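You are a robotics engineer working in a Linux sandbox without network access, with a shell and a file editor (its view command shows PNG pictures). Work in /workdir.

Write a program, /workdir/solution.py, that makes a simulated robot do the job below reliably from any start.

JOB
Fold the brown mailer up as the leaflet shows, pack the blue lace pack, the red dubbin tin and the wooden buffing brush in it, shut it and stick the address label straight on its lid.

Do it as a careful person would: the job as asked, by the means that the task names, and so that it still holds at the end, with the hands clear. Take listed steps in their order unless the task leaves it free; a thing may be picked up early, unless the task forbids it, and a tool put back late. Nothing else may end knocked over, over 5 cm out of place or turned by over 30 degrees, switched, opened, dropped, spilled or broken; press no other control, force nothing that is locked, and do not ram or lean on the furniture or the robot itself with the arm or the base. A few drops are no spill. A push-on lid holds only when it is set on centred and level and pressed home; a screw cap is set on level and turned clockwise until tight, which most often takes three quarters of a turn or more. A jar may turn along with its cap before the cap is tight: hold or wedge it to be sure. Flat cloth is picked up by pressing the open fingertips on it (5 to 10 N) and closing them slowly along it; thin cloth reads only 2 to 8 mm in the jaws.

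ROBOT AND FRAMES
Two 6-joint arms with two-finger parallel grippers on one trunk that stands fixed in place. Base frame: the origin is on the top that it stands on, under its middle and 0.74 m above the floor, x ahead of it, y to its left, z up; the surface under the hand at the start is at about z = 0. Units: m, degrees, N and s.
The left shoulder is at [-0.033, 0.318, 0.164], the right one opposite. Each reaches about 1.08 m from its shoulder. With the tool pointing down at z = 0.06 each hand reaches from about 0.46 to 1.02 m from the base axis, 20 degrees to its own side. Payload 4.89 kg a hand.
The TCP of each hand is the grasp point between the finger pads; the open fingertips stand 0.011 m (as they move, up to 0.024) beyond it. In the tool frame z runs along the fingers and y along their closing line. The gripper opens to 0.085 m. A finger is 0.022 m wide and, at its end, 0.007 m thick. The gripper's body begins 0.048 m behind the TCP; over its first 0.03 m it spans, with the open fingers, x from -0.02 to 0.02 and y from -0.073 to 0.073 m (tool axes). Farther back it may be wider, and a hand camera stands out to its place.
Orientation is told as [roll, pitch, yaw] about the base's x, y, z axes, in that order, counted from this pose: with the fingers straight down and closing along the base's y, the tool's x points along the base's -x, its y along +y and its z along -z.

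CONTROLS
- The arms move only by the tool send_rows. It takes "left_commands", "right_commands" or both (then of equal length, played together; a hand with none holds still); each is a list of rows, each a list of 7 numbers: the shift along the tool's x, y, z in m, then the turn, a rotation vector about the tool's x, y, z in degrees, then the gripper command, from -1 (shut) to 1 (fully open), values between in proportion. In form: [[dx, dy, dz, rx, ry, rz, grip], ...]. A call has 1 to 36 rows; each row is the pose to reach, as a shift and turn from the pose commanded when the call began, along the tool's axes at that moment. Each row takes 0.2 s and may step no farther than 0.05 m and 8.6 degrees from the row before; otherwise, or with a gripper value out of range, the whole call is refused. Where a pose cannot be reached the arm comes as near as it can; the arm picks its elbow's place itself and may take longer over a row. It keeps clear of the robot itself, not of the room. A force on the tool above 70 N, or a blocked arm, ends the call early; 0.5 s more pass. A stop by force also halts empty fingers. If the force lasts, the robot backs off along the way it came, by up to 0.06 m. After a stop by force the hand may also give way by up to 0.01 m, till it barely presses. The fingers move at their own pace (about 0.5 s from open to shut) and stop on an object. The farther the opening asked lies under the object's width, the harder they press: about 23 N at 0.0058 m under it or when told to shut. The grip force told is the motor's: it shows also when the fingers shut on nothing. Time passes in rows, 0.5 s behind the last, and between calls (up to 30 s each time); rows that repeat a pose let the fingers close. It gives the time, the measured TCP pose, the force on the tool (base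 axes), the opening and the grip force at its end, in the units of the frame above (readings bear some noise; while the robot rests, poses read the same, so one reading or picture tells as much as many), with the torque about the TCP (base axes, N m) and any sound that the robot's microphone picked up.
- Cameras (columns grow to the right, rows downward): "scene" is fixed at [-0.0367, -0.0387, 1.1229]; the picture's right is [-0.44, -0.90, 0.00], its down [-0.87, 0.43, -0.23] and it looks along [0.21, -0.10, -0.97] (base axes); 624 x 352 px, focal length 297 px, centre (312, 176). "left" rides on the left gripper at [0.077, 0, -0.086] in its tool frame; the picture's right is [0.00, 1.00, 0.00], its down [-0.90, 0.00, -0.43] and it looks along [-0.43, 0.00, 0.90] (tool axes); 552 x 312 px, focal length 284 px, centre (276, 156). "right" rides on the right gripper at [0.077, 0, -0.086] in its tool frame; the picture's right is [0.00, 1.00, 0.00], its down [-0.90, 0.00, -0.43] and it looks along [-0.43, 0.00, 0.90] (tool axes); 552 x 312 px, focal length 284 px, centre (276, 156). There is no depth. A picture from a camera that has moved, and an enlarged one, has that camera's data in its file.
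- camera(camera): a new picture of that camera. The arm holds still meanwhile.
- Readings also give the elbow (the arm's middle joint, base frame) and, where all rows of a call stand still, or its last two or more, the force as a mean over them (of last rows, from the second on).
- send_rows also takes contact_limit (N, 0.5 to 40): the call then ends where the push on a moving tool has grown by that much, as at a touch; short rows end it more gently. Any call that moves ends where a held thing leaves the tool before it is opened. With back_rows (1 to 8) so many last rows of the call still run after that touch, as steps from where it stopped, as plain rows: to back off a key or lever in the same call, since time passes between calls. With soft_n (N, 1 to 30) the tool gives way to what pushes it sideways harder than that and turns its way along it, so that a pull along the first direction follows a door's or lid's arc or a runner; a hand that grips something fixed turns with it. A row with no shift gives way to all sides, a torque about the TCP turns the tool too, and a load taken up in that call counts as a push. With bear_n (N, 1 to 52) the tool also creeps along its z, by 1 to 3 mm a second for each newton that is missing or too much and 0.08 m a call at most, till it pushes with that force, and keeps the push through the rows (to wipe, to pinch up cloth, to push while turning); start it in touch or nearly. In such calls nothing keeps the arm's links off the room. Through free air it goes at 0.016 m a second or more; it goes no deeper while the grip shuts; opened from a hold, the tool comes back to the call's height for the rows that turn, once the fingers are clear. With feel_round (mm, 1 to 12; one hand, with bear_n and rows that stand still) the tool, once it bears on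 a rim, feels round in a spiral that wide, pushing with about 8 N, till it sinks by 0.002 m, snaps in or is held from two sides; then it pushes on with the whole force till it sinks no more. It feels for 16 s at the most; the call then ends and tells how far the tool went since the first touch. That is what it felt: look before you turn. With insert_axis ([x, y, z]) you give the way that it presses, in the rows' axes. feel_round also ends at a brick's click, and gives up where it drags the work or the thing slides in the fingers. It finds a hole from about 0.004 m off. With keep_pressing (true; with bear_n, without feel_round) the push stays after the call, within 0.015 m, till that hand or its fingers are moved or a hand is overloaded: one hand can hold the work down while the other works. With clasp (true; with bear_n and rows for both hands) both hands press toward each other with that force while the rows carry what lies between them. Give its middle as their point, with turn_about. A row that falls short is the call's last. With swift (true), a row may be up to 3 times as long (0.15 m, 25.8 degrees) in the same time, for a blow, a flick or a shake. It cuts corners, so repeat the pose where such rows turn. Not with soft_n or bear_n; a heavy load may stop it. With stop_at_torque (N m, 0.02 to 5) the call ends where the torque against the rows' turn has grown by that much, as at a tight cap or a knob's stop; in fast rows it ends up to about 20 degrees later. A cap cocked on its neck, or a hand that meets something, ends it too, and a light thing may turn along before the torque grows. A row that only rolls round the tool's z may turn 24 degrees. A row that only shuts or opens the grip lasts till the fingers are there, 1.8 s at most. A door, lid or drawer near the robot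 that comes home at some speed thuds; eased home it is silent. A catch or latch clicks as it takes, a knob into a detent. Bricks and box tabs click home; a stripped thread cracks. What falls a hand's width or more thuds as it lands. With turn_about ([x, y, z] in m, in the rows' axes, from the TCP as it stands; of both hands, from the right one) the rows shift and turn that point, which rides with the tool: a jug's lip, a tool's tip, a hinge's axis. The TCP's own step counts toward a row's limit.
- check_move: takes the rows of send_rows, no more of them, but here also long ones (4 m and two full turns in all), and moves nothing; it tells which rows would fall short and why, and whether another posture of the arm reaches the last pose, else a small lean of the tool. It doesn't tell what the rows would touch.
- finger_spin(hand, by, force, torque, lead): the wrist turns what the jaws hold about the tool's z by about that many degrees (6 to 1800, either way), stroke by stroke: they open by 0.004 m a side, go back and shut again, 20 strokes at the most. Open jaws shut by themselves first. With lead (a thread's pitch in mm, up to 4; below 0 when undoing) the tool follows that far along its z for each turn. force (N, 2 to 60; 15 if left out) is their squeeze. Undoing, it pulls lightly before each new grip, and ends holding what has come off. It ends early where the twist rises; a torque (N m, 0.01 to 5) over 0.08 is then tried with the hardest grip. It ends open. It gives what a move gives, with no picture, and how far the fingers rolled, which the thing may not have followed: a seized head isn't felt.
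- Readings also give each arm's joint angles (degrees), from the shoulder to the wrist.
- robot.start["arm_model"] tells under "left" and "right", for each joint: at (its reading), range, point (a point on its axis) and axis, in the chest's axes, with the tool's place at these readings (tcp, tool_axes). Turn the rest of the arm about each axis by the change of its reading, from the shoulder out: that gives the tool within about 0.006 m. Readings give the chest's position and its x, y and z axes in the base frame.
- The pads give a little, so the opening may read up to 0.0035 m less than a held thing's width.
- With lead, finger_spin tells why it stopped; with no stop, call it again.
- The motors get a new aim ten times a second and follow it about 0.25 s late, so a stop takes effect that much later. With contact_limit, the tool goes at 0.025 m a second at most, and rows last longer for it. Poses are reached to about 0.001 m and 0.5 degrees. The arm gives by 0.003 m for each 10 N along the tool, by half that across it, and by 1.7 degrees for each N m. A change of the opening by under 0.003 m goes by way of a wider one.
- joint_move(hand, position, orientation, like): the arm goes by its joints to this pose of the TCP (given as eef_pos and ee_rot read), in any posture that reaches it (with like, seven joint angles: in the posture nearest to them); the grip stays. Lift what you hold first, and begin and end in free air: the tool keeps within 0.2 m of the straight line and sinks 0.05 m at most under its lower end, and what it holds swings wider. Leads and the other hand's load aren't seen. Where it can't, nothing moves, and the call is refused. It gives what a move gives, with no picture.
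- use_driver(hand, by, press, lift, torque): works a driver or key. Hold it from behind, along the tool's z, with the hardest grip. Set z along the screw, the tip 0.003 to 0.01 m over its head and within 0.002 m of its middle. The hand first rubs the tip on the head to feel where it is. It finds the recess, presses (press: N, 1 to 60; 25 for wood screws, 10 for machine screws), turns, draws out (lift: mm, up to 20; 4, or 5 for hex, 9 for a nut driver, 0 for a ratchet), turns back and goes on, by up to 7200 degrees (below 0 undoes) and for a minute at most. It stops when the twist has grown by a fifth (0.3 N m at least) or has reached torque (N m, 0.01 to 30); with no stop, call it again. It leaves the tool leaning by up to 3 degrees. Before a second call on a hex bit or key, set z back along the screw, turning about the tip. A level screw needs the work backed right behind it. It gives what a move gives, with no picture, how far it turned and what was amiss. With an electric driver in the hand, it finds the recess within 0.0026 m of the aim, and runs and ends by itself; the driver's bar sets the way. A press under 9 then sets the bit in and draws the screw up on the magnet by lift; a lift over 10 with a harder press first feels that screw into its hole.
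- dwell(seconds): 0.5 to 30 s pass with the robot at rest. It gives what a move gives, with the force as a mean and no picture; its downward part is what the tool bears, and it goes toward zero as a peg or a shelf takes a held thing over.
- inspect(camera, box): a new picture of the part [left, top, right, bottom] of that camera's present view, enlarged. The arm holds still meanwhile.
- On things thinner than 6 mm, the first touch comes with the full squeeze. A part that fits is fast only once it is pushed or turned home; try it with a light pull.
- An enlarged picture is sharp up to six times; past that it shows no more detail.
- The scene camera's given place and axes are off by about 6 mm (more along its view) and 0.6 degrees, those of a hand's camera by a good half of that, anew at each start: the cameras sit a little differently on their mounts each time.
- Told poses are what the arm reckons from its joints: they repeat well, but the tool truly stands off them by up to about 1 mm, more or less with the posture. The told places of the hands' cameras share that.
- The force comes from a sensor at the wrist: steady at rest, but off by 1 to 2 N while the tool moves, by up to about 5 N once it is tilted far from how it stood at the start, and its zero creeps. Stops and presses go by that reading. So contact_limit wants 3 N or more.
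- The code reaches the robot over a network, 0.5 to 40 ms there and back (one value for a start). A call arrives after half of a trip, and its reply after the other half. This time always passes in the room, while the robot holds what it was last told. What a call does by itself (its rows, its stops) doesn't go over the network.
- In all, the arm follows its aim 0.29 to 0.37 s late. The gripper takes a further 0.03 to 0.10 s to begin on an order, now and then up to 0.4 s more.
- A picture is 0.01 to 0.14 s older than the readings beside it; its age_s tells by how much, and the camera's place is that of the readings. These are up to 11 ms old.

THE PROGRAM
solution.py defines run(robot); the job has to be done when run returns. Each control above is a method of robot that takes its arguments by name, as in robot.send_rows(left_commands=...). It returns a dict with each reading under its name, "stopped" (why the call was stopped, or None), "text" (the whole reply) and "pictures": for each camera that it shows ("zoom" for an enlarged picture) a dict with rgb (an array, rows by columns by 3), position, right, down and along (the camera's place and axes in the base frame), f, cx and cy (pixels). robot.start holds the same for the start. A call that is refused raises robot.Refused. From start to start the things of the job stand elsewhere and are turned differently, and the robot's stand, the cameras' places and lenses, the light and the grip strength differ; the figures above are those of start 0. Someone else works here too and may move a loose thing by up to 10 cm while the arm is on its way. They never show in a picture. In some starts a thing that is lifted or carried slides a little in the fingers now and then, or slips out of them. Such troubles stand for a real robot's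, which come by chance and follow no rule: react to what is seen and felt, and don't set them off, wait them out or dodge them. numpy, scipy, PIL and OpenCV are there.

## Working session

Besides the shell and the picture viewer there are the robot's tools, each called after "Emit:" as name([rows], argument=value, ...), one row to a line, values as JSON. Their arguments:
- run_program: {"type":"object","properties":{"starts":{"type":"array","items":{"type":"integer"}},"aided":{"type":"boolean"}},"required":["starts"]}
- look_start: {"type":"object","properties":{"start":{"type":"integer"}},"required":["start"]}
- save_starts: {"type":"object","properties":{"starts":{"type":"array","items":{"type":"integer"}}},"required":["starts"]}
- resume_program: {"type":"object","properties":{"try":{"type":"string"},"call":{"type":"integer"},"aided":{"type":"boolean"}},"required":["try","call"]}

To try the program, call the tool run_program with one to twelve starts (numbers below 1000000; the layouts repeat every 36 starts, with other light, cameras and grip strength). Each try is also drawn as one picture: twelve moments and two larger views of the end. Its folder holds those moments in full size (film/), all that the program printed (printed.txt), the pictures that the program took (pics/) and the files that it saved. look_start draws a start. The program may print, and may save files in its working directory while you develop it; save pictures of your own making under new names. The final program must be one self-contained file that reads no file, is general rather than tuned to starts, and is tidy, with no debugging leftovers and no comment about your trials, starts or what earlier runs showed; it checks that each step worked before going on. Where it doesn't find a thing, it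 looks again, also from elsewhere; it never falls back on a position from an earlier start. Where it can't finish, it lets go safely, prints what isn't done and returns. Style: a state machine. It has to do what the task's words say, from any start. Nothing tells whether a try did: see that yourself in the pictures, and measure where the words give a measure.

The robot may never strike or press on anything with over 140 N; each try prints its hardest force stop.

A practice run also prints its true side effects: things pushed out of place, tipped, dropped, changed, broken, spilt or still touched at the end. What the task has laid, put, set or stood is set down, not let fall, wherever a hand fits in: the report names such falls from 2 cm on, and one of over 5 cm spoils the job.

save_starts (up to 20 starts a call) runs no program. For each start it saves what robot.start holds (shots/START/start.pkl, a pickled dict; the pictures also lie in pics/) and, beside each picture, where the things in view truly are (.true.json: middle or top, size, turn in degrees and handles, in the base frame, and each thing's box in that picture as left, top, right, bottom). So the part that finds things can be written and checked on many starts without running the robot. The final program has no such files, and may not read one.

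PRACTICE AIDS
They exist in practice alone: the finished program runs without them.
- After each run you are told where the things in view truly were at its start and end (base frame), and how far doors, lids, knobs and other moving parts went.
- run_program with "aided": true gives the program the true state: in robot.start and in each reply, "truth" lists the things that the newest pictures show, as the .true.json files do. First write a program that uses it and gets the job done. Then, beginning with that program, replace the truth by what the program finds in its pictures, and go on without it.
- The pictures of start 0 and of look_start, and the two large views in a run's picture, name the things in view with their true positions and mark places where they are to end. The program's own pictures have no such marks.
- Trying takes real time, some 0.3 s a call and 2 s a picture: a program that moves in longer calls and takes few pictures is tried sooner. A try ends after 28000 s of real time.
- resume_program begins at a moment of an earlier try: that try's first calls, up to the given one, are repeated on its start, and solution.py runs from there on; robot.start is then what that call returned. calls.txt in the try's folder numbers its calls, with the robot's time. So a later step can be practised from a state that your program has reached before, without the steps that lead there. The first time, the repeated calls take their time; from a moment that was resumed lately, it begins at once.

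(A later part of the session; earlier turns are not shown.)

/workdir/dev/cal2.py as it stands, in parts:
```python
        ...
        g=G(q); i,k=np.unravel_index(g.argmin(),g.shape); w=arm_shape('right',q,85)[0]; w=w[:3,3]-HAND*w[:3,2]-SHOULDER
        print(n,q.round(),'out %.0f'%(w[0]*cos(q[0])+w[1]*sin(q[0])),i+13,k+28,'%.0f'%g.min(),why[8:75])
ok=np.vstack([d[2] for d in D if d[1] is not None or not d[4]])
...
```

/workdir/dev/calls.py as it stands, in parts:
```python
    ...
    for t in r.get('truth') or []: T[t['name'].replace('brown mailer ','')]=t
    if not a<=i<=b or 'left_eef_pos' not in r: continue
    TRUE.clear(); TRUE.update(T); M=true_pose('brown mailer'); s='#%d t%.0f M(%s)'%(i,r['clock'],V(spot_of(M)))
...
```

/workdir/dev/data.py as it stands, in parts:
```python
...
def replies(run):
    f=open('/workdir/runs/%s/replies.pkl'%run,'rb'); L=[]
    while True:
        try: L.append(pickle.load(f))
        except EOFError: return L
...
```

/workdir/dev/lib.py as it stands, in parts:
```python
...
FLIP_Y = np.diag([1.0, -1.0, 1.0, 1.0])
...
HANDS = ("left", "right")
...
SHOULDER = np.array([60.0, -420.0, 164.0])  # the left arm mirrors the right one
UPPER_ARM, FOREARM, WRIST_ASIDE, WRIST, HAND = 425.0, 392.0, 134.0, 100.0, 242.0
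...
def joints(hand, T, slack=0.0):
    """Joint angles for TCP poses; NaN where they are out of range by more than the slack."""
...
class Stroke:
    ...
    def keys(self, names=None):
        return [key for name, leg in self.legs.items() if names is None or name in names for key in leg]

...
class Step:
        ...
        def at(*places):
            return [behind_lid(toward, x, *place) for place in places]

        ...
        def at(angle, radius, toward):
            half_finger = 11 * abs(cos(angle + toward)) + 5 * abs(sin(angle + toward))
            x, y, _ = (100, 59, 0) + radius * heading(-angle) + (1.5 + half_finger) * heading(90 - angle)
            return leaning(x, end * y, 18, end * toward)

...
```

```bash
cd /workdir; cat runs/083_start126/printed.txt | cut -c1-400 | tail -20; cat runs/083_start126/calls.txt | cut -c1-200 | tail; cat dev/t_rec.py
```

```text
  File "solution.py", line 1956, in <genexpr>
    if any(rig.try_travel({hand: [(T, OPEN)]}, alone) for alone in (True, False)):
           ~~~~~~~~~~~~~~^^^^^^^^^^^^^^^^^^^^^^^^^^^^
  File "solution.py", line 1470, in try_travel
    routes = self.routes(moves, berth)
  File "solution.py", line 1427, in routes
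    routes.append(find_route(lambda q: self.room.travel_gap(hand, q, gap, other, boxes, load), start, end, berth))
                  ~~~~~~~~~~^^^^^^^^^^^^^^^^^^^^^^^^^^^^^^^^^^^^^^^^^^^^^^^^^^^^^^^^^^^^^^^^^^^^^^^^^^^^^^^^^^^^^
  File "solution.py", line 1282, in find_route
    if joined(trees[0][-1][-1], trees[1][-1][-1]):
       ~~~~~~^^^^^^^^^^^^^^^^^^^^^^^^^^^^^^^^^^^^
  File "solution.py", line 1270, in joined
    return len(clear_part(a, b)) == len(joint_line(a, b))
               ~~~~~~~~~~^^^^^^
  File "solution.py", line 1265, in clear_part
    line = joint_line(a, b)
  File "solution.py", line 1255, in joint_line
    return np.linspace(a, b, int((np.abs(b - a) / (2, 2, 2, 4, 4, 7)).max()) + 2)
                             ~~~^^^^^^^^^^^^^^^^^^^^^^^^^^^^^^^^^^^^^^^^^^^^
ValueError: cannot convert float NaN to integer
170 210.7 s send_rows
171 211.6 s send_rows
172 212.5 s send_rows
173 213.4 s send_rows
174 214.3 s send_rows
175 215.2 s send_rows
176 216.1 s send_rows
177 216.2 s camera
178 216.2 s camera
179 216.2 s camera
import pickle, traceback, sys
def V(v): return ','.join('%.0f' % x for x in v)
class Rec(Spy):
    """Records every reply, for replay."""
    def __init__(s, robot):
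        s.replies, s.pics, s.job = [], [], None
        s.out, s.rep = open('trace.txt', 'w'), open('replies.pkl', 'wb')
        Spy.__init__(s, robot)
    def note(s, r):
        Spy.note(s, r)
        bare = {k: v for k, v in r.items() if k not in ('pictures', 'text')}
        bare['pictures'] = {c: {k: v for k, v in p.items() if k != 'rgb'} for c, p in (r.get('pictures') or {}).items()}
        pickle.dump(bare, s.rep); s.rep.flush()
        for n in s.fresh: SEEN[n] = s.calls
        j = s.job
        for c, p in bare['pictures'].items():
            e = dict(call=s.calls + 1, cam=c, tag='/'.join(f.name for f in traceback.extract_stack()[-9:-3] if '<' not in f.name), pic=p, true=dict(TRUE), fresh=list(s.fresh))
            if j: e.update(at={h: j.rig.at(h) for h in HANDS}, aim=dict(j.rig.aim), gap=dict(j.rig.gap), prior=j.room.mailer, folds=dict(j.room.folds), angles=dict(j.room.angles))
            s.pics.append(e)
        if r.get('stopped') and 'as was asked' not in r['stopped']: s.say('   #%d stop: %s' % (s.calls + 1, r['stopped'][:90]))
        if r.get('heard'): s.say('   #%d heard %s' % (s.calls + 1, r['heard']))
        return r
    def say(s, text): print(text, file=s.out, flush=True)
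SEEN = {}
def errors(j):
    room, out = j.room, ''
    if room.mailer is None: return ''
    if 'brown mailer' in TRUE:
        e = spot_of(inv(true_pose('brown mailer')) @ room.mailer)
        if norm(e * (1, 1, 2)) > 2.5: out += ' ERR(%s)%s' % (V(e), '' if j.robot.calls - SEEN['brown mailer'] < 3 else 'old')
    return out
def traced(j, name):
    state = getattr(j, name)
    def wrapper():
        R, room = j.robot, j.room
        if name in ('plan', 'verify'):
            pickle.dump(dict(room=room, lenses=j.eyes.lenses, mounts=j.eyes.mounts, aim=j.rig.aim, gap=j.rig.gap, state=name,
                             job={k: getattr(j, k) for k in ('itinerary', 'way', 'hauls_made', 'setbacks')}), open('s%d.pkl' % R.calls, 'wb'))
        head, c0, p0, way, haul = '#%d t%.0f %s' % (R.calls, j.rig.reading['clock'], name), time.process_time(), len(R.pics), j.way, j.haul
        if name == 'drag': head += ' %s%s to %s' % (haul[0][0], '@' if 'push' in haul[1].legs else '_' if 'on' in haul[1].legs else '>', V(spot_of(haul[2][-1])))
        elif way and name not in ('plan', 'verify', 'recover'): head += ' ' + way.hand[0]
        try:
            return state()
        except Exception as e:
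            head += ' !!%s: %s [%s]' % (type(e).__name__, str(e)[:110], '/'.join(f.name for f in traceback.extract_tb(e.__traceback__)[2:7]))
            raise
        finally:
            if name == 'survey' and room.mailer is not None:
                head += ' table %s walls %s %s' % (V(room.table.ravel()), V(room.walls.ravel()), [V(b.frame[:2, 3]) for k, b in room.blocks.items() if 'clut' in k])
                for n in room.frames:
                    try: head += ' %s(%s)' % (SHORT(n), V(wrap(spot_of(room.frames[n]) - true_spot(n), np.array([1e9, 1e9, 180])))) if n != 'label' else ''
                    except KeyError: head += ' %s@%s' % (SHORT(n), V(spot_of(room.frames[n])))
            if name in ('plan', 'survey') and room.mailer is not None: head += ' @' + V(spot_of(room.mailer))
            if name != 'drag': head += errors(j)
            if name == 'verify':
                last = j.__dict__.setdefault('last', {})
                for n in PANELS:
                    t, m = TRUE.get(n, {}).get('now'), room.angles.get(n, 0)
                    if abs((t or m) - last.get(n, 0)) > 4: head += ' %s=%s%s' % (SHORT(n), '%.0f' % t if t is not None else '', '/%.0f' % m if t is None or abs(m - t) > 4 else ''); last[n] = t or m
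                for n in [NAMES[x] for x in way.step.result if x in NAMES] + ['address label'] * (way.step.name in ('label', 'smooth')):
                    if n in TRUE: head += ' %s t%s' % (V(spot_of(inv(true_pose('brown mailer')) @ true_pose(n))), TRUE[n].get('tilt'))
                if j.label_spot: head += ' label ' + V(j.label_spot)
            R.say(head + ' p%d c%.0f' % (len(R.pics) - p0, time.process_time() - c0))
            pickle.dump(R.pics, open('log.pkl', 'wb'))
    wrapper.__name__ = name
    return wrapper
def instrument(j):
    j.robot.job = j
    for name in ['survey', 'plan', 'drag', 'stow', 'stick', 'verify', 'recover', 'finish'] + [f.__name__ for f in j.steps.values()]:
        setattr(j, name, traced(j, name))
    j.steps = {k: getattr(j, f.__name__) for k, f in j.steps.items()}
class Here(pickle.Unpickler):
    def find_class(s, m, n): return globals()[n] if n in globals() and not m.startswith(('numpy', 'builtins')) else super().find_class(m, n)
RESUME = None
def restore(R, path):
    S = Here(open(path, 'rb')).load()
    R.start = dict(R.dwell(seconds=0.5), pictures={c: R.camera(camera=c)['pictures'][c] for c in ('scene', 'left', 'right')})
    j = Job(R); j.room.__dict__.update(S['room'].__dict__); j.__dict__.update(S['job']); j.surveyed = True
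    j.eyes.lenses, j.eyes.mounts, j.eyes.newest = S['lenses'], S['mounts'], {}; j.rig.gap = S['gap']
    instrument(j); j.survey = getattr(j, S['state'])
    return j
def run(robot):
    import types
    m = sys.modules[Room.__module__] = types.ModuleType(Room.__module__); m.__dict__.update(globals())
    R = Rec(robot)
    if RESUME: j = restore(R, RESUME)
    else: j = Job(R); instrument(j)
    j.run()
    print('t%.0f calls %d pics %d cpu %.0f' % (j.rig.reading['clock'], R.calls, len(R.pics), time.process_time()))
```

```bash
cd /workdir; cat runs/083_start126/trace.txt | cut -c1-330; cat dev/calls.py; cd dev; python - <<'E'
from data import *
import numpy as np
R = replies('083_start126')
for k in range(len(R)):
    r = R[k]
    if r.get('stopped') or any('reach' in n for n in r):
        print(k, r.get('stopped'), [r[n] for n in r if 'reach' in n])
        for kk in (k-2,k-1,k):
            r = R[kk]
            if 'left_eef_pos' in r: print('   ', kk, r['left_joint angles'], r['right_joint angles'])
        break
E
```

```text
#0 t0 survey !!Cramped: the arm stopped: row 35 (row 35: the arm can't take that pose from this posture; short by 0.038 m and 7.0 degr [survey/calibrate/look_at/<genexpr>/try_travel] table -145,-970,670,1020 walls -1000,-995,695,1045 [] l(-1,-0,-0) b(-1,-0,-0) f(3,-2,0) lp(1,1,-1) dt(-2,1,-31) bb(-2,-1,-0) @111,-204,-119 p11 c9
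#23 t57 recover p0 c1
#91 t132 survey !!Cramped: the arm stopped: row 1 (row 1: the arm can't take that pose from this posture; short by 0.021 m and 6.0 degree [survey/look_at/<genexpr>/try_travel/follow] table -145,-955,670,490 walls -1000,-955,670,683 [] l(-1,-0,-0) b(-1,-0,-0) f(3,-2,0) lp(1,1,-1) dt(-2,1,-31) bb(-2,-1,-0) @111,-204,-119 p3 c0
#96 t135 recover p0 c0
#176 t216 survey !!ValueError: cannot convert float NaN to integer [survey/look_at/<genexpr>/try_travel/routes] table -680,-1600,770,490 walls -680,-1600,770,490 [] l(-1,-0,-0) b(-1,-0,-0) f(3,-2,0) lp(1,1,-1) dt(-2,1,-31) bb(-2,-1,-0) @111,-204,-119 p3 c0
"""calls.py RUN a b : readings and true angles for calls a..b"""
import sys
from lib import *
from data import replies,at
run,a,b=sys.argv[1],int(sys.argv[2]),int(sys.argv[3]); R=replies(run); T={}; last={}
V=lambda v:','.join('%.0f'%x for x in v)
for i,r in enumerate(R):
    for t in r.get('truth') or []: T[t['name'].replace('brown mailer ','')]=t
    if not a<=i<=b or 'left_eef_pos' not in r: continue
    TRUE.clear(); TRUE.update(T); M=true_pose('brown mailer'); s='#%d t%.0f M(%s)'%(i,r['clock'],V(spot_of(M)))
    for h in HANDS:
        P=inv(M)@at(r,h); g=1000*r[h+'_finger_gap']
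        s+=' %s(%s g%.0f F%s)'%(h[0],V(apply(P,(0,0,finger_length(g)))),g,V(M[:3,:3].T@r[h+'_contact_force']))
    for n in PANELS:
        v=T.get(n,{}).get('now')
        if v is not None and abs(v-last.get(n,0))>1.5: s+=' %s=%.0f'%(SHORT(n),v); last[n]=v
    print(s,(r.get('stopped') or '')[11:60],r.get('heard',''))
23 None ["row 35 (row 35: the arm can't take that pose from this posture; short by 0.038 m and 7.0 degrees)"]
    23 [67.4, -56.2, 0.0, 135.8, 183.1, 25.2, 54.3] [70.8, -25.1, 0.0, 109.3, 71.1, 82.4, -150.2]
```

```bash
cd /workdir/dev; python - <<'E'
from lib import *
from data import replies, at
import numpy as np
np.set_printoptions(precision=0, suppress=True)
R = replies('083_start126')
for h in HANDS: print(h, [ (j['at'], j['range']) for j in R[0]['arm_model'][h]['joints']] if 'joints' in R[0]['arm_model'][h] else R[0]['arm_model'][h].keys())
for k in list(range(14,32))+list(range(86,100))+[175]:
    r = R[k]
    if 'left_eef_pos' in r:
        T = at(r,'left'); w = (FLIP_Y@T@FLIP_Y); wr = w[:3,3]-HAND*w[:3,2]-SHOULDER
        print(k, T[:3,3], r['left_joint angles'], joints('left', T, 40), 'out %.0f'%np.sqrt(max(wr[0]**2+wr[1]**2-134**2,0)), [r[n][:90] for n in r if 'reach' in n])
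E
cat ../src/g_eyes.py
```

```text
left dict_keys(['at', 'range', 'point', 'axis', 'slides', 'tcp', 'tool_axes'])
right dict_keys(['at', 'range', 'point', 'axis', 'slides', 'tcp', 'tool_axes'])
15 [-427.  198.  332.] [143.0, 12.6, 0.0, 75.6, 74.0, 94.2, 163.6] [143.  13.  76.  74.  86. 164.] out 582 []
17 [-427.  198.  332.] [143.0, 12.6, 0.0, 75.7, 74.0, 94.2, 163.6] [143.  13.  76.  74.  86. 164.] out 582 []
19 [-427.  198.  332.] [142.9, 12.6, 0.0, 75.6, 74.0, 94.2, 163.6] [143.  13.  76.  74.  86. 164.] out 582 []
20 [-427.  198.  332.] [143.0, 12.6, 0.0, 75.6, 74.0, 94.2, 163.6] [143.  13.  76.  74.  86. 164.] out 582 []
23 [-224.  183.  592.] [67.4, -56.2, 0.0, 135.8, 183.1, 25.2, 54.3] [ 67. -56. 136. 183. 155.  54.] out 9 ["row 35 (row 35: the arm can't take that pose from this posture; short by 0.038 m and 7.0 d"]
24 [-224.  183.  592.] [67.5, -56.2, 0.0, 135.8, 183.1, 25.3, 54.3] [ 67. -56. 136. 183. 155.  54.] out 9 []
25 [-224.  183.  592.] [67.5, -56.2, 0.0, 135.8, 183.1, 25.3, 54.3] [ 67. -56. 136. 183. 155.  54.] out 9 ["row 1 (row 1: the arm can't take that pose from this posture; short by 0.01 m and 0.0 degr"]
26 [-224.  183.  592.] [67.5, -56.2, 0.0, 135.8, 183.1, 25.3, 54.3] [ 67. -56. 136. 183. 155.  54.] out 9 ["row 1 (row 1: the arm can't take that pose from this posture; short by 0.02 m and 0.0 degr"]
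27 [-224.  183.  592.] [67.5, -56.2, 0.0, 135.8, 183.1, 25.3, 54.3] [ 67. -56. 136. 183. 155.  54.] out 9 ["row 1 (row 1: the arm can't take that pose from this posture; short by 0.009 m and 0.0 deg"]
28 [-224.  183.  591.] [66.7, -56.7, 0.0, 135.8, 181.7, 24.5, 53.6] [ 68. -56. 136. 182. 154.  53.] out 11 ["row 1 (row 1: the arm can't take that pose from this posture; short by 0.018 m and 0.0 deg"]
29 [-224.  184.  623.] [64.4, -55.8, 0.0, 131.1, 180.4, 22.4, 56.1] [ 66. -55. 131. 180. 156.  55.] out 6 []
30 [-224.  184.  623.] [64.5, -55.7, 0.0, 131.1, 180.5, 22.4, 56.1] [ 66. -55. 131. 180. 156.  55.] out 6 ["row 1 (row 1: the arm can't take that pose from this posture; short by 0.01 m and 0.0 degr"]
31 [-224.  184.  623.] [64.5, -55.7, 0.0, 131.1, 180.5, 22.4, 56.1] [ 66. -55. 131. 180. 156.  55.] out 6 ["row 1 (row 1: the arm can't take that pose from this posture; short by 0.02 m and 0.0 degr"]
86 [-224.  184.  921.] [60.4, -34.6, 0.0, 77.1, 150.5, 18.3, 59.2] [ 67. -34.  78. 147. 155.  54.] out 9 []
87 [-225.  185.  921.] [60.3, -34.7, 0.0, 77.2, 150.7, 18.1, 59.4] [ 66. -34.  78. 147. 156.  55.] out 5 ["row 1 (row 1: the arm can't take that pose from this posture; short by 0.01 m and 0.0 degr"]
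88 [-225.  185.  921.] [60.2, -34.7, 0.0, 77.2, 150.7, 18.1, 59.4] [ 67. -34.  78. 147. 156.  55.] out 6 ["row 1 (row 1: the arm can't take that pose from this posture; short by 0.019 m and 0.0 deg"]
89 [-225.  185.  921.] [60.2, -34.8, 0.0, 77.0, 148.9, 17.9, 58.0] [ 67. -34.  77. 145. 155.  53.] out 8 ["row 1 (row 1: the arm can't take that pose from this posture; short by 0.009 m and 0.0 deg"]
90 [-225.  185.  921.] [60.2, -34.8, 0.0, 77.0, 148.9, 17.9, 58.0] [ 66. -34.  77. 146. 156.  54.] out 6 ["row 1 (row 1: the arm can't take that pose from this posture; short by 0.018 m and 1.0 deg"]
91 [-224.  184.  951.] [58.9, -31.7, 0.0, 69.9, 146.9, 17.3, 60.0] [ 70. -31.  71. 141. 152.  52.] out 14 []
95 [-211.  160.  937.] [43.2, -26.0, 0.0, 62.6, 179.3, 4.9, 102.2] [ 70. -31.  72. 140. 150.  56.] out 32 ["row 2 (row 2: the arm can't take that pose from this posture; short by 0.007 m and 2.0 deg"]
96 [-209.  158.  936.] [43.0, -25.9, 0.0, 62.9, 179.6, 4.6, 103.2] [ 68. -31.  73. 140. 152.  57.] out 30 ["row 1 (row 1: the arm can't take that pose from this posture; short by 0.021 m and 6.0 deg"]
97 [-209.  158.  936.] [43.0, -25.9, 0.0, 62.9, 179.6, 4.6, 103.2] [ 68. -31.  73. 140. 152.  57.] out 31 []
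98 [-209.  158.  936.] [43.0, -25.9, 0.0, 62.9, 179.6, 4.6, 103.2] [ 68. -31.  73. 140. 152.  57.] out 31 ["row 1 (row 1: the arm can't take that pose from this posture; short by 0.011 m and 0.0 deg"]
99 [-209.  158.  937.] [43.1, -25.8, 0.0, 62.6, 179.4, 4.6, 103.2] [ 68. -31.  72. 139. 152.  58.] out 29 ["row 1 (row 1: the arm can't take that pose from this posture; short by 0.008 m and 0.0 deg"]
175 [-209.  164. 1097.] [62.5, 1.5, 0.0, 1.1, 103.8, 23.1, 60.8] [ 64.   1.   2. 104. 155.  60.] out 12 ['row 1 (row 1: joint 3 at its end (1 is at the shoulder); short by 0.009 m and 0.0 degrees)']


# --------------------------------------------------------------------------
# Looking
# --------------------------------------------------------------------------

MAST_BALLS = np.vstack([np.linspace((0, 0, 100), (-167, 0, 1086), 41),
                        [(0, 0, 25), (-55, 0, 90), (0, 0, 90), (55, 0, 90)]])
MAST_RADII = np.array([24] * 41 + [54, 44, 38, 38])
BESIDE_LENS = np.array([place.get("x", 0) <= 0 for _, place in ARM])
ROUND_A_FOOT = ((120, 200), (400, 250), (330, 680), (50, 800), (-200, 280))


def patch(x, y, radius):
    return np.array([(x, y, 0) + radius * share * heading(way) for way in range(0, 360, 45) for share in (0.4, 1)])


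class Looker:
    """Takes pictures, and takes a hand's camera to where it sees a place."""

    def __init__(self, rig, room):
        self.rig, self.room, pictures = rig, room, rig.reading["pictures"]
        self.lenses = {name: Lens(name, picture) for name, picture in pictures.items()}
        self.mounts = {name: inv(self.carrier(name)) @ camera_pose(picture) for name, picture in pictures.items()}
        self.moment, self.newest = rig.reading, {name: self.view_of(name, pictures[name]) for name in pictures}

    def carrier(self, camera):
        return self.rig.at(camera) if camera in HANDS else np.eye(4)

    def obstacles(self, camera, **arms):
        """The robot's balls and their radii, as they stand in a camera's way."""
        arms = {**{hand: self.rig.balls(hand) for hand in HANDS}, **arms}
        kept = {hand: BESIDE_LENS | (hand != camera) for hand in HANDS}
        return (np.vstack([MAST_BALLS] + [arms[hand][kept[hand]] for hand in HANDS]),
                np.concatenate([MAST_RADII] + [ARM_RADII[kept[hand]] for hand in HANDS]))

    def view_of(self, camera, picture):
        return View(self.lenses[camera], picture, *self.obstacles(camera))

    def view(self, camera):
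        """What a camera sees now."""
        if self.moment is not self.rig.reading:
            self.moment, self.newest = self.rig.reading, {}
        if camera not in self.newest:
            self.newest[camera] = self.view_of(camera, self.rig.robot.camera(camera=camera)["pictures"][camera])
        return self.newest[camera]

    def share_seen(self, camera, carrier, points, **arms):
        eye = carrier @ self.mounts[camera]
        framed = self.lenses[camera].frames(apply(inv(eye), points))
        return np.mean(framed & ~hidden(eye[:3, 3], points, *self.obstacles(camera, **arms)))

    def views_of(self, points, cameras=("scene", *HANDS)):
        """Views by the cameras that see some of the points from where they are."""
        return [self.view(camera) for camera in cameras if self.share_seen(camera, self.carrier(camera), points) > 0.08]

    def look_at(self, points, distance, hands=HANDS, unlike=(), past=()):
        """Takes a free hand's camera to a clear view of the points that is unlike the given views
        and goes past the blocks `past`. Returns a list with that view, or an empty one."""
        rig, middle, options = self.rig, points.mean(0), []
        aims = list(itertools.product(range(0, 360, 20), (-25, -12, 0, 15), (1, 0.8, 1.25)))
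        for hand in (hand for hand in hands if hand not in rig.loads):
            poses = np.array([tool((0, 0, 0), camera, lean, camera) for camera, lean, _ in aims])
            eyes = poses @ self.mounts[hand]
            poses = shifted(poses, middle - eyes[:, :3, 3] - distance * np.array(aims)[:, 2:] * eyes[:, :3, 2])
            q = joints(hand, poses)
            reached = np.flatnonzero(np.isfinite(q).all(1))
            for k in reached[self.room.travel_gap(hand, q[reached], OPEN, FAR_OFF, self.room.card()) > 20]:
                balls, eye, (_, lean, share) = arm_shape(hand, q[k], OPEN)[1], poses[k] @ self.mounts[hand], aims[k]
                cost = 2 * abs(lean + 15) + 300 * abs(share - 1) + np.abs(q[k] - rig.angles(hand)).max() / 2
                cost += 150 * (arms_gap(balls, rig.balls(OTHER[hand])) < TIGHT)
                cost -= 600 * self.share_seen(hand, poses[k], points, **{hand: balls})
                cost += 600 * np.mean(box_distance(past, np.linspace(points, eye[:3, 3], 20)[2:]).min(0) < 8)
                cost += sum(5 * max(80 - norm(turn_between(eye, view.told)), 0) for view in unlike)
                options.append((cost, hand, poses[k]))
        for _, hand, T in sorted(options, key=lambda option: option[0])[:12:3]:
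            if any(rig.try_travel({hand: [(T, OPEN)]}, alone) for alone in (True, False)):
                return [self.view(hand)]
        return []


def best_match(figure, views, low, high, guess, spread):
    """The best fit of a figure anywhere between two corners, or None."""
    fits = [(Fit(figure, views, [*spot, *guess[3:]], spread), score)
            for spot, score in (locate(figure, views, low, high) if views else []) if score > 0.25]
    fits = [(fit.share + score, fit) for fit, score in fits if fit.share > figure.least_share]
    return max(fits, key=lambda pair: pair[0])[1] if fits else None


class Eyes(Looker):
    """Keeps what is known of the room up to date."""

    def survey(self):
        """Looks all round the robot, with the hands high and only over what has been seen to be table."""
        room, views = self.room, [self.view(camera) for camera in self.lenses]
        balls, radii = self.obstacles("scene")
        low = balls[:, 2] < CEILING
        taken = np.vstack([balls[low, :2] + s * (radii[low, None] + 12) for s in (1, -1)])
        room.headroom = 280.0
        self.find_bounds(views, taken)
        looks = [(hand, x, s * y) for hand, s in zip(HANDS, (1, -1)) for x, y in ROUND_A_FOOT]
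        for look in 2 * looks:
            if look in looks and inside(room.table, np.array(look[1:])) > -330:
                for view in self.look_at(patch(*look[1:], 150), 520, look[:1]):
                    views.append(view)
                    looks.remove(look)
                    self.find_bounds(views, taken)
        views.append(self.view("scene"))
        self.find_bounds(views, taken)
        spots = {name: self.discover(name, figure, views) for name, figure in FIGURES.items()}
        for name, spot in spots.items():
            room.put(name, spot)
        room.headroom = 0.0
        self.find_bounds(views, taken)
        self.calibrate(views)
        self.find_bounds(views, taken)
        close = [view for view in views if view.lens.name in HANDS]
        for name, spot in spots.items():
            if name != "mailer":
                room.put(name, Fit(FIGURES[name], close, spot, ROUGH).state)
        known = [face for name, spot in spots.items() for face in FIGURES[name].faces(spot)]
        room.blocks.update(clutter(close, room.table, known + [box.corners() for box in room.blocks.values()]))

    def find_bounds(self, views, taken):
        """The arms may use the space over the table, that which they took at first,
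        and that on the side which the leaflet faces, where one stands to read it."""
        room = self.room
        for lens in self.lenses.values():
            lens.balance([view for view in views if view.lens is lens])
        room.table = table_extent([view for view in views if view.lens.balanced])
        free = np.vstack([taken, room.table + (0 if room.headroom else [[-25], [25]])])
        leaflet = best_match(FIGURES["leaflet"], views, *room.table, np.zeros(3), ROUGH)
        if leaflet:
            free = np.vstack([free, 1000 * np.round(heading(leaflet.state[2] - 90)[:2])])
        room.walls = np.array([free.min(0), free.max(0)])

    def discover(self, name, figure, views):
        """A thing's spot, from the views so far or else from new ones."""
        fit = best_match(figure, views, *self.room.table, np.zeros(3), ROUGH)
        fit = fit or best_match(figure, [view for view in views if view.lens.name in HANDS], *self.room.table,
                                np.zeros(3), ROUGH)
        return (fit or self.find(name, figure, locate(figure, views, *self.room.table)[0][0], ROUGH, 10)).state

    def calibrate(self, survey):
        """Learns how the cameras sit on their mounts, from views of the flat blank."""
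        room, figure, lenses = self.room, FIGURES["mailer"], list(self.lenses.values())
        for _ in range(3):
            views = []
            for hand, distance in itertools.product(HANDS, (380, 260, 320)):
                own = [view for view in views if view.lens.name == hand]
                views += self.look_at(apply(room.mailer, patch(0, 60, 170)), distance, [hand], own)
            views.append(self.view("scene"))
            fit = self.find("mailer", figure, spot_of(room.mailer), ROUGH, 10)
            stayed = spot_distance(fit.state, spot_of(room.mailer)) < 15
            room.put("mailer", fit.state)
            if stayed:
                break
            survey = []
        for reaches in ((25, 16, 10), (8, 6, 4, 3)):
            fit = Fit(figure, survey + views, fit.state, ROUGH, reaches, lenses)
            for lens in lenses:
                own = [view.lens is lens for view in survey + views]
                lens.wobble = 0.7 if (fit.counts * fit.shares)[own].sum() > 100 else lens.wobble
        room.put("mailer", fit.state)

    def find(self, name, figure, guess, spread, precision, past=()):
        """Fits a figure near a guess to within `precision`. Where the cameras don't show it well enough from
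        where they are, a hand goes to look: there, from other sides, and then all over the table."""
        state, distance = np.array(guess, float), 190 + 0.7 * norm(figure.marks - figure.marks.mean(0)).max()
        (x0, y0), (x1, y1) = self.room.table
        elsewhere = dots(np.linspace(x0 + 150, x1 - 150, 3), np.arange(y0 + 150, y1, 340), 0)
        elsewhere = sorted(elsewhere, key=lambda place: -norm(place[:2] - state[:2]))
        views, looked, misses = self.views_of(apply(lying(*state[:3]), figure.marks)), [], 0
        while True:
            fit = Fit(figure, views, state, spread) if views else None
            if not (fit and fit.is_sure()):
                fit = best_match(figure, views, state[:2] - 250, state[:2] + 250, state, spread) if looked else None
            if fit and (fit.doubt() < precision or len(looked) > 2):
                return fit
            state, misses = fit.state if fit else state, misses + (fit is None)
            if fit or misses < 4:
                new = self.look_at(apply(lying(*state[:3]), figure.marks), distance + 150 * (misses > 1 and not fit),
                                   unlike=looked, past=past)
                if fit and not new:
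                    return fit
                views, looked = (views if fit else looked[-1:]) + new, looked + new
            elif elsewhere:
                state[:2] = elsewhere.pop()[:2]
                views = looked = self.look_at(patch(*state[:2], 150), 500, past=past)
            else:
                raise Lost(f"the {name} is nowhere to be seen")

    def find_thing(self, name, precision):
        """Finds the feeder, the board or one of the goods again. Returns how far it has moved."""
        room, before = self.room, spot_of(self.room.frames[name])
        for _ in range(2):
            level = room.frames[name][2, 3]
            figure = goods_figure(name, level) if name in GOODS else FIGURES[name]
            spot = self.find(name, figure, spot_of(room.frames[name]), ROUGH, precision, room.card()).state
            room.put(name, (*spot[:2], before[2] + wrap(spot[2] - before[2], figure.period)))
            if room.frames[name][2, 3] == level:
                break
        return spot_distance(spot_of(room.frames[name]), before)

    def sees_packed(self, name):
        """Whether one of the goods lies in the mailer. Its walls may hide a part of it."""
        room, figure, place = self.room, goods_figure(name, CARD), spot_of(self.room.frames[name])
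        marks = apply(lying(*place), figure.marks)
        for look in (lambda: self.views_of(marks, HANDS), lambda: self.look_at(marks, 260, past=room.card())):
            views = look() if room.level_at(place) == CARD else []
            for spot, score in locate(figure, views, place[:2] - 25, place[:2] + 25)[:1] if views else []:
                if score > 0.3 and room.level_at(spot) == CARD:
                    return True
        self.find_thing(name, 5)
        return room.frames[name][2, 3] == CARD

    def mailer_guess(self, folds, angles):
        """The mailer's figure, its state as last seen and how far that may be off."""
        figure = MailerFigure(angles, folds)
        return (figure, np.array([*spot_of(self.room.mailer), *(angles.get(name, 0) for name in figure.loose)]),
                np.array([8, 8, 3, *figure.loose.values()]))

    def adopt(self, fit):
        self.room.put("mailer", fit.state)
        self.room.angles = fit.figure.angles_at(fit.state)

    def find_mailer(self, precision=2.2):
        self.adopt(self.find("mailer", *self.mailer_guess(self.room.folds, self.room.angles), precision))

    def check_mailer(self, **held):
        """Makes sure, without moving, that the mailer is where it was, if with some creases held at other angles."""
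        figure, guess, spread = self.mailer_guess(self.room.folds, {**self.room.angles, **held})
        marks = apply(self.room.mailer, figure.marks)
        for cameras in (HANDS, ("scene", *HANDS)):
            views = self.views_of(marks, cameras)
            fit = Fit(figure, views, guess, spread / 4, (12, 8, 5, 3)) if views else None
            if fit and fit.is_sure() and fit.doubt() < 2.2:
                break
        if fit and fit.counts.sum() > 25:
            if fit.share < 0.45 or spot_distance(fit.state[:3], guess[:3]) > 9:
                raise Moved("the mailer has moved")
            self.room.put("mailer", fit.state)

    def measure_folds(self, result):
        """Finds how far the creases have gone toward a step's result."""
        room, fits = self.room, []
        change = {name: angle for name, angle in result.items() if name in PANELS}
        guesses = [self.mailer_guess({**room.folds, **change}, {**room.angles, **change})]
        for share in (0.5, 0):
            partly = {name: share * angle + (1 - share) * room.angles.get(name, 0) for name, angle in change.items()}
            guesses.append(self.mailer_guess(room.folds, {**room.angles, **partly}))
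        telling = np.vstack([apply(room.mailer @ panel_poses(figure.angles)[name], PANELS[name][2])
                             for figure, _, _ in guesses for name in change])
        views, looked = self.views_of(apply(room.mailer, guesses[0][0].marks)), []
        for attempt in range(3):
            if attempt:
                looked += self.look_at(telling, 360, unlike=looked)
            if views + looked:
                fits = [Fit(figure, views + looked, guess, spread) for figure, guess, spread in guesses]
                if fits[0].is_sure() and fits[0].lead_over(fits[2]) > 250 and fits[0].lead_over(fits[1]) > -250:
                    break
        if not fits:
            raise Trouble("no camera gets a view of the mailer")
        self.adopt(max(fits, key=lambda fit: fit.lead_over(fits[0]) + 250 * (fit is fits[0])))

    def sees_ears_in(self, ears):
        """Whether bare table shows wherever these ears would stand if they were still out."""
        room, looked = self.room, []
        before, room.angles = room.angles, {**room.angles, **ears}
        self.find_mailer(4)
        angles = {**room.angles, **ears}
        places = [[apply(room.mailer @ panel_poses({**angles, ear: angle})[ear], PANELS[ear][2])
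                   for angle in range(-75, 31, 15)] for ear in ears]
        outlines, (x0, y0), (x1, y1) = np.reshape(places, (-1, 3)), *room.table
        table = along_outline(np.array([(x0, y0, 0), (x1, y0, 0), (x1, y1, 0), (x0, y1, 0)]), 20)
        things = [apply(room.mailer @ T, along_outline(PANELS[name][2], 10)) for name, T in panel_poses(angles).items()]
        things += [face for name in ("leaflet", "board") for face in FIGURES[name].faces(spot_of(room.frames[name]))]
        counts, views = np.zeros((*np.shape(places)[:2], 2)), self.views_of(outlines, HANDS)
        for attempt in range(3):
            if attempt:
                views = self.look_at(outlines, 260, unlike=looked)
                looked += views
            for view in views:
                bare = view.open * view.silhouette([table]) * (1 - cv2.dilate(view.silhouette(things), np.ones((15, 15))))
                votes = np.dstack([bare * (view.colour("brown") > 0.7), bare])
                counts += [[votes[view.silhouette([face]) > 0].sum(0) for face in faces] for faces in places]
            if (np.median(counts[..., 1], 1) > 250).all():
                break
        out = (counts[..., 0] > 0.8 * counts[..., 1] + 40).any(1)
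        room.angles.update({ear: before.get(ear, 0) if is_out else 85 for ear, is_out in zip(ears, out)})
        return not out.any()

    def check_feeder(self, hand):
        """Makes sure, from beside it, that the feeder is where it was."""
        spot = spot_of(self.room.frames["feeder"])
        fit = Fit(FEEDER_BODY, [self.view(hand)], spot, (2, 2, 1), (10, 6, 4))
        if fit.counts.sum() > 20 and fit.share < 0.2:
            raise Moved("the feeder has moved")

    def find_stuck_label(self):
        """The label's spot on the lid, in the mailer's frame, or None."""
        place, views = self.room.mailer @ pose((*LABEL_AT[:2], 0)), []
        for _ in range(2):
            views += self.look_at(apply(place, STUCK_LABEL.blanks), 260, unlike=views)
            fit = best_match(STUCK_LABEL, views, place[:2, 3] - 70, place[:2, 3] + 70, np.zeros(3), ROUGH)
            if fit:
                self.find_mailer()
                x, y, yaw = spot_of(inv(self.room.mailer) @ lying(*fit.state))
                return x, y, wrap(yaw, 180)
        return None
```

```bash
cd /workdir; grep -v "^#[0-9]* t[0-9]* plan @[-0-9,]* p" runs/083_start114/trace.txt | cut -c1-250 | head -30; cat src/c_strokes.py | sed -n 1,250p
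```

```text
#0 t0 survey table -95,-1005,715,970 walls -1000,-1030,740,995 ['15,835', '235,835'] l(-1,3,-0) b(-0,-0,-0) f(0,2,-0) lp(-0,-0,-0) dt(-1,1,-59) bb(-0,0,1) @169,-241,130 p19 c20
#38 t89 drag l_ to 214,-237,133 p2 c0
#50 t132 front_wall l ERR(2,-3,3) p4 c0
#68 t170 verify fw=86 rfe=-12 lfe=-12 p3 c0
#71 t170 drag r> to 344,-245,71 p1 c0
   #104 stop: stopped in row 3 (left hand): the held thing left the tool; the commanded pose is now the 
#81 t188 lift_lid r ERR(2,23,-16) p4 c0
#105 t234 verify !!Trouble: the step 'lift lid' did not work [] bw=30/15 l=6 llw=-4 p5 c2
#112 t240 recover p0 c0
#114 t240 drag r> to 365,-226,76 p2 c0
#123 t284 plan @379,-230,73 ERR(-1,-6,0) p3 c0
   #127 stop: stopped in row 8 (right hand): the held thing left the tool; the commanded pose is now the
#126 t284 lift_lid r !!Moved: the mailer has moved [begin/check_mailer] ERR(3,-116,-4) p3 c0
#132 t292 recover ERR(3,-116,-4) p0 c0
#132 t292 plan @263,-209,77 ERR(-3,3,0) p1 c36
#134 t294 drag r> to 363,-229,77 !!Moved: the mailer has moved [check_mailer] p3 c0
#139 t331 recover ERR(-0,21,4) p0 c0
#139 t331 plan @286,-216,74 ERR(-0,-6,0) p1 c41
#141 t334 drag r> to 366,-236,74 p3 c0
#150 t375 plan @373,-240,73 ERR(-1,-5,-0) p3 c0
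   #154 stop: stopped in row 7 (right hand): the held thing left the tool; the commanded pose is now the
#153 t375 lift_lid r !!Moved: the mailer has moved [begin/check_mailer] ERR(12,-81,8) p3 c0
#159 t384 recover ERR(12,-81,8) p0 c0
#159 t384 plan @302,-222,65 ERR(-1,-9,0) p1 c36
#161 t386 drag r> to 362,-222,77 !!Moved: the mailer has moved [check_mailer] p3 c0
#166 t423 recover ERR(-1,9,1) p0 c0
#166 t423 drag r> to 352,-225,76 p3 c0
#175 t461 plan @361,-230,75 ERR(-0,-6,-0) p3 c0
   #179 stop: stopped in row 8 (right hand): the held thing left the tool; the commanded pose is now the
#178 t461 lift_lid r !!Moved: the mailer has moved [begin/check_mailer] ERR(29,-68,13) p3 c0


# --------------------------------------------------------------------------
# What the hands do, in the mailer's frame
# --------------------------------------------------------------------------

class Stroke:
    """One hand's way through a step: named legs, each a list of (pose, finger gap).
    It begins and ends in free air. `bears` lists where it needs the table under it, and
    `fetch` is a stroke in the base frame by which the hand first gets what it brings."""

    def __init__(self, cost=0.0, bears=(), **legs):
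        self.cost, self.bears, self.legs = cost, np.reshape(bears, (-1, 3)), legs
        self.hands, self.fetch = HANDS, None

    def after(self, fetch, hand, cost):
        stroke = self.changed(np.eye(4), cost=cost)
        stroke.hands, stroke.fetch = (hand,), fetch
        return stroke

    def only_presses(self):
        return list(self.legs) == ["come", "on", "leave"]

    def keys(self, names=None):
        return [key for name, leg in self.legs.items() if names is None or name in names for key in leg]

    def changed(self, before, after=np.eye(4), cost=0.0):
        legs = {name: [(before @ T @ after, gap) for T, gap in leg] for name, leg in self.legs.items()}
        return Stroke(self.cost + cost, apply(before, self.bears), **legs)

    def on_side(self, s):
        """This stroke, laid out for the right side, on side s."""
        return self if s > 0 else self.changed(FLIP_X, FLIP_Y)

    def either_way(self, cost=0.0):
        """This stroke, and the same with the camera on the other side."""
        return [self, self.changed(np.eye(4), lying(0, 0, 180), cost)]


class Step:
    """The ways to do a step: strokes for the working hand and, for each job of the
    other hand, its strokes and the legs of the work that it lasts through (None for all).
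    `changes` are the folds that the mailer goes through, by (leg, key) of the work."""

    def __init__(self, name, folds, work, changes, cost=0.0, **helps):
        self.name, self.work, self.cost, self.helps = name, work, cost, helps
        shapes = {moment: {**folds, **change} for moment, change in changes.items()}
        self.result = list(changes.values())[-1]
        self.before, self.boxes = standing_boxes([folds]), standing_boxes(shapes.values())
        self.moments = {moment: standing_boxes([shape]) for moment, shape in shapes.items()}
        self.rims = [mailer_rim(shape) for shape in shapes.values()]

    def only(self, work):
        step = copy.copy(self)
        step.work = [work]
        return step


END = ("leave", -1)


def key(tip, camera, lean=0.0, toward=0.0, gap=0.0):
    return tool(tip, camera, lean, toward, gap), gap


def presses(x, y, camera, z=CARD, above=45.0, lean=0.0, toward=0.0, gap=OPEN):
    """Fingertips pressed on the card."""
    tip = np.array([x, y, z]) + bool(lean) * 11 * (sin(lean) * Z - cos(lean) * heading(toward))
    over, near, on = (key(tip + h * Z, camera, lean, toward, gap) for h in (above, 8, 0))
    return Stroke(2 * lean, (x, y, 0), come=[over, near], on=[on], leave=[near, over]).either_way()


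def front_pinches(places, roll=0, bears=(), heel=185, height=44):
    """The front wall taken from above at these (x, lean along it), to tip the mailer's
    right side up by `roll` about a line that lies `heel` from its middle."""
    strokes = []
    for x, lean in places:
        over, astride, down = (key((x, y, z), 0, lean, 0, 60) for y, z in ((-68, 100), (-68, 60), (-58.9, height)))
        legs = dict(come=[over, astride, down], shut=[(down[0], 0.0)])
        if roll:
            legs["tip"] = [(hinge((-heel * np.sign(roll), 0, 0), Y, -roll) @ down[0], 0.0)]
        strokes += Stroke(2 * abs(lean), bears, **legs, leave=[astride, over]).either_way()
    return strokes


def edge_pushes(x, y, outward, z, rim):
    """Fingers that push an edge at (x, y), and the frames that the mailer goes through then.
    Open fingers push it straight on. Pushed off its middle by shut fingers, it swings about a
    point on the other side of its middle, the farther off the more its weight is spread."""
    middle, along = rim.mean(0) * (1, 1, 0), heading(outward + 90)
    lever, spread = ((x, y, 0) - middle) @ along, 0.87 * np.mean(norm(rim[rim[:, 2] < CARD] - middle) ** 2)
    if x * y:
        gap, motion = 0.0, hinge(middle - spread / lever * along, Z, np.clip(lever / 14, -10, 10) * np.arange(8))
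    else:
        gap, motion = 75.0, pose(np.outer(-20 * np.arange(8), heading(outward)))
    over, near, on, push, off = (key((x, y, z + up) + out * heading(outward), outward, gap=gap)
                                 for out, up in ((22, 45), (22, 8), (22, 0), (11, 0), (22, 3)))
    stroke = Stroke(0, (x, y, 0), come=[over, near], on=[on], push=[push], leave=[off, over])
    return [(way, motion[None]) for way in stroke.either_way()]


CREEP = 0.84  # the share of their way that the card follows pressed fingertips


def slides(x, y):
    """Fingertips that press on the card at (x, y) and draw it any way; it trails a little behind them."""
    shifts = np.array([np.outer(18 * np.arange(8), heading(way)) for way in range(0, 360, 30)])
    turns = np.cross((x, y - 66, 0), shifts)[..., 2] / 3300
    return [(stroke, pose(shifts) @ hinge((x, y, 0), Z, turns)) for stroke in presses(x, y, 90 * (x == 0), gap=0.0)]


def shoves(folds):
    """The ways to move the flat blank or the shut box: (stroke, the motions that it can give)."""
    if folds:
        edges = [(x, 60.5 * s, 90 * s, 50) for x in (-80, 0, 80) for s in (-1, 1)] + [(105, 0, 0, 50), (-105, 0, 180, 50)]
        places = []
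    else:
        right = [(88, 280, 0), (152, 176, -37), (225, 54.5, 90), (225, -54.5, 270), (154, -95, 0), (263, 30, 0)]
        edges = [(0, -135.5, 270, 0), (0, 321, 90, 0)]
        edges += [(s * x, y, 90 - s * (90 - outward), 0) for x, y, outward in right for s in (1, -1)]
        places = [(0, 235), (0, -95), (220, 0), (-220, 0)]
    return ([shove for edge in edges for shove in edge_pushes(*edge, mailer_rim(folds))]
            + [shove for place in places for shove in slides(*place)])


def drag_grips(folds):
    """The holds for the half-made box: a pinch on its front wall, and a press on a flat side flap."""
    flaps = [220 * s for side, s in SIDES.items() if f"{side} outer wall" not in folds]
    return front_pinches([(-65, 0), (65, 0)], height=54) + [grip for x in flaps for grip in presses(x, 0, 0, gap=0.0)]


def under_panel(crease, outward, angle, radius, below):
    """A point on the outer side of a panel that is folded up by angle."""
    along, up = cos(angle) * outward + sin(angle) * Z, cos(angle) * Z - sin(angle) * outward
    return np.asarray(crease, float) + radius * along - below * up


def front_wall_steps(folds):
    """One fingertip lifts the edge a little by friction and hands it over to the flank of the
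    other. Both then fold the wall well past upright, so that it springs back to nearly upright."""
    def flanks(first, second):
        """The hand with its two fingers' leading corners at these (y, z)."""
        (y, z), (dy, dz) = np.add(first, second) / 2, np.subtract(first, second)
        turn = rot(Z, atan2(dy, 56)) @ rot(Y, -atan2(dz, 56))
        return pose((55, y, z), turn) @ tool((0, -11, 0), 270, gap=50), 50.0

    def level(y, z):
        return flanks((y, z), (y, z))

    def behind(angle, radius=58):
        return level(*under_panel((0, -58.9, 1.5), -Y, angle, radius, 1.5)[1:])

    edge = -135.5
    stroke = Stroke(
        bears=(55, -100, 0),
        come=[level(-110, 45), level(-85, 10)],
        on=[level(-85, CARD)],
        aside=[level(-85, 10), flanks((edge - 8, 10), (edge - 15, 11)), flanks((edge - 8, 2), (edge - 15, 3))],
        lift=[flanks((edge + a, za), (edge + b, zb)) for a, za, b, zb in
              ((-7, 0, -14, 1), (5, 0, -2, 1), (5, 0, -2, 1), (5, 4, -2, 1), (5, 9, -2, 1), (5, 9, 5, 1),
               (-1, 9, 7, 1), (0, 9, 8, 9))],
        fold=[level(-58.9 - 70 * cos(a) - 1.5 * sin(a), 75 * sin(a) - 7) for a in (15, 25, 35, 45, 55, 65)]
        + [behind(a) for a in (75, 90, 105, 120, 132, 143)] + [behind(153, 56)],
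        leave=[behind(a) for a in (120, 95, 70, 55)] + [behind(58, 115)])
    work = [way for each in (stroke, stroke.on_side(-1), stroke.changed(pose(-55 * X), cost=20)) for way in each.either_way()]
    hold = [way.on_side(s) for s in (1, -1) for x, lean, toward, gap in
            ((45, 0, 0, OPEN), (45, 18, 90, OPEN), (72, 25, 0, 0), (72, 30, 45, 0), (72, 35, 90, 0), (10, 32, 60, 0))
            for way in presses(x, 36 - lean / 8, 90, lean=lean, toward=toward, gap=gap)]
    changes = {moment: {"front wall": a} for moment, a in ((("fold", 1), 20), (("fold", -1), 145), (END, 80))}
    return [Step("front wall", folds, work, changes, hold=(hold, None))]


def behind_lid(toward, x, angle, radius):
    """The shut fingers, leaning toward a heading, with their flank against the outer side of
    the back wall or of what is in line with it."""
    late = min(angle / 60, 1)
    lean = max(40 - angle / 3 + (1 - late) * (10 - toward / 9), 15)
    toward += late * (max(toward, 60) - toward)
    corner = under_panel((x + late * (40 - x), 58.9, 1.5), Y, angle, radius, 1.5)
    return key(corner + 11 * (cos(lean) * heading(toward) - sin(lean) * Z), toward + 180, lean, toward)


LID_EDGE = ((90, 50, 246), (45, 70, 243), (0, 72, 226))  # heading, x and radius of a finger under it


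def lid_lifting_steps(folds):
    """One hand tips the blank, and the other gets under the tuck flap. With the floor held
    down, it then swings the lid and the back wall up as far as the holding hand lets it."""
    work = []
    for toward, x, radius in LID_EDGE:
        under, gap = behind_lid(toward, x, 4, radius)
        work += Stroke(
            come=[(shifted(under, d * heading(toward) + h * Z), gap) for d, h in ((32, 30), (30, 0), (0, 0))],
            rest=[behind_lid(toward, x, 5, radius)],
            lift=[behind_lid(toward, x, a, min(radius, 246 - a / 6)) for a in (15, 30, 45, 60, 75, 88, 100)],
            leave=[behind_lid(toward, x, a, r) for a, r in ((80, 235), (60, 238), (42, 240), (24, 243), (26, 300))],
        ).either_way()
    floor = [presses(x, -15, 270, above=100, lean=12, toward=270)[0] for x in (-40, 40)]
    changes = {moment: {"back wall": a} for moment, a in
               ((("lift", 0), 15), (("lift", 3), 60), (("lift", 6), 96), (END, 40))}
    return [Step("lift lid", folds, [w.on_side(s) for w in work], changes, floor=(floor, ("rest", "lift", "leave")),
                 tip=(front_pinches([(-45, 0), (45, 0), (-45 * s, -20 * s)], 11 * s,
                                    [(-150 * s, 205, 0), (-200 * s, 0, 0)]), ("come", "rest")))
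            for s in (1, -1)]


def back_wall_steps(folds):
    """With a side flap held down, the back wall is swung well past upright."""
    work = []
    for toward, x, radius in LID_EDGE:
        def at(*places):
            return [behind_lid(toward, x, *place) for place in places]

        low = max(folds["back wall"] - 18, 6)
        work += Stroke(
            come=at((low, 300), (low, radius)),
            fold=at(*[(a, min(radius, 232)) for a in (42, 60, 78, 95) if a > low],
                    (112, 225), (124, 195), (132, 140), (136, 66), (146, 64), (154, 62)),
            leave=at((134, 68), (128, 140), (120, 200), (108, 235), (90, 245), (74, 250), (72, 295)),
        ).either_way()
    hold = [presses(x, y, 0, lean=lean, gap=60)[0].on_side(s) for s in (1, -1)
            for x, y, lean in ((222, 0, 0), (200, 0, 25), (150, -10, 45))]
    changes = {moment: {"back wall": a} for moment, a in ((("fold", -6), 110), (("fold", -1), 140), (END, 81))}
    return [Step("back wall", folds, [w.on_side(s) for w in work for s in (1, -1)], changes, hold=(hold, None))]


def leaning(x, y, z, toward=0):
    return key((x, y, z), toward - 90, 48, toward)


def side_holds(s):
    return [(-40 * s, 0), (-65 * s, 0), (-45 * s, -20 * s)]


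def ear_steps(folds, side):
    """One hand holds the front wall upright. The other sweeps both ears of a side round with a
    leaning finger, which sets out from behind wherever they may have been bent back to."""
    def ear(end):
        def at(angle, radius, toward):
            half_finger = 11 * abs(cos(angle + toward)) + 5 * abs(sin(angle + toward))
            x, y, _ = (100, 59, 0) + radius * heading(-angle) + (1.5 + half_finger) * heading(90 - angle)
            return leaning(x, end * y, 18, end * toward)

        return [leaning(x, end * y, z, end * 10) for x, y, z in ((185, 125, 35), (104, 128, 18))] + [
            at(-45, 42, 15), at(0, 46, 15), at(20, 43, 12), at(45, 36, 5), at(70, 34, 0), at(95, 34, -5),
            at(120, 34, -15), at(145, 36, -25), at(165, 38, -30), *3 * [at(180, 38, -30)],
            at(140, 36, -22), at(100, 34, -8), at(60, 36, 0), leaning(185, 0, 40)]

    s = SIDES[side]
    stroke = Stroke(come=[leaning(200, -120, 55, -10)], sweep=ear(-1) + ear(1), leave=[leaning(215, 0, 70)])
```

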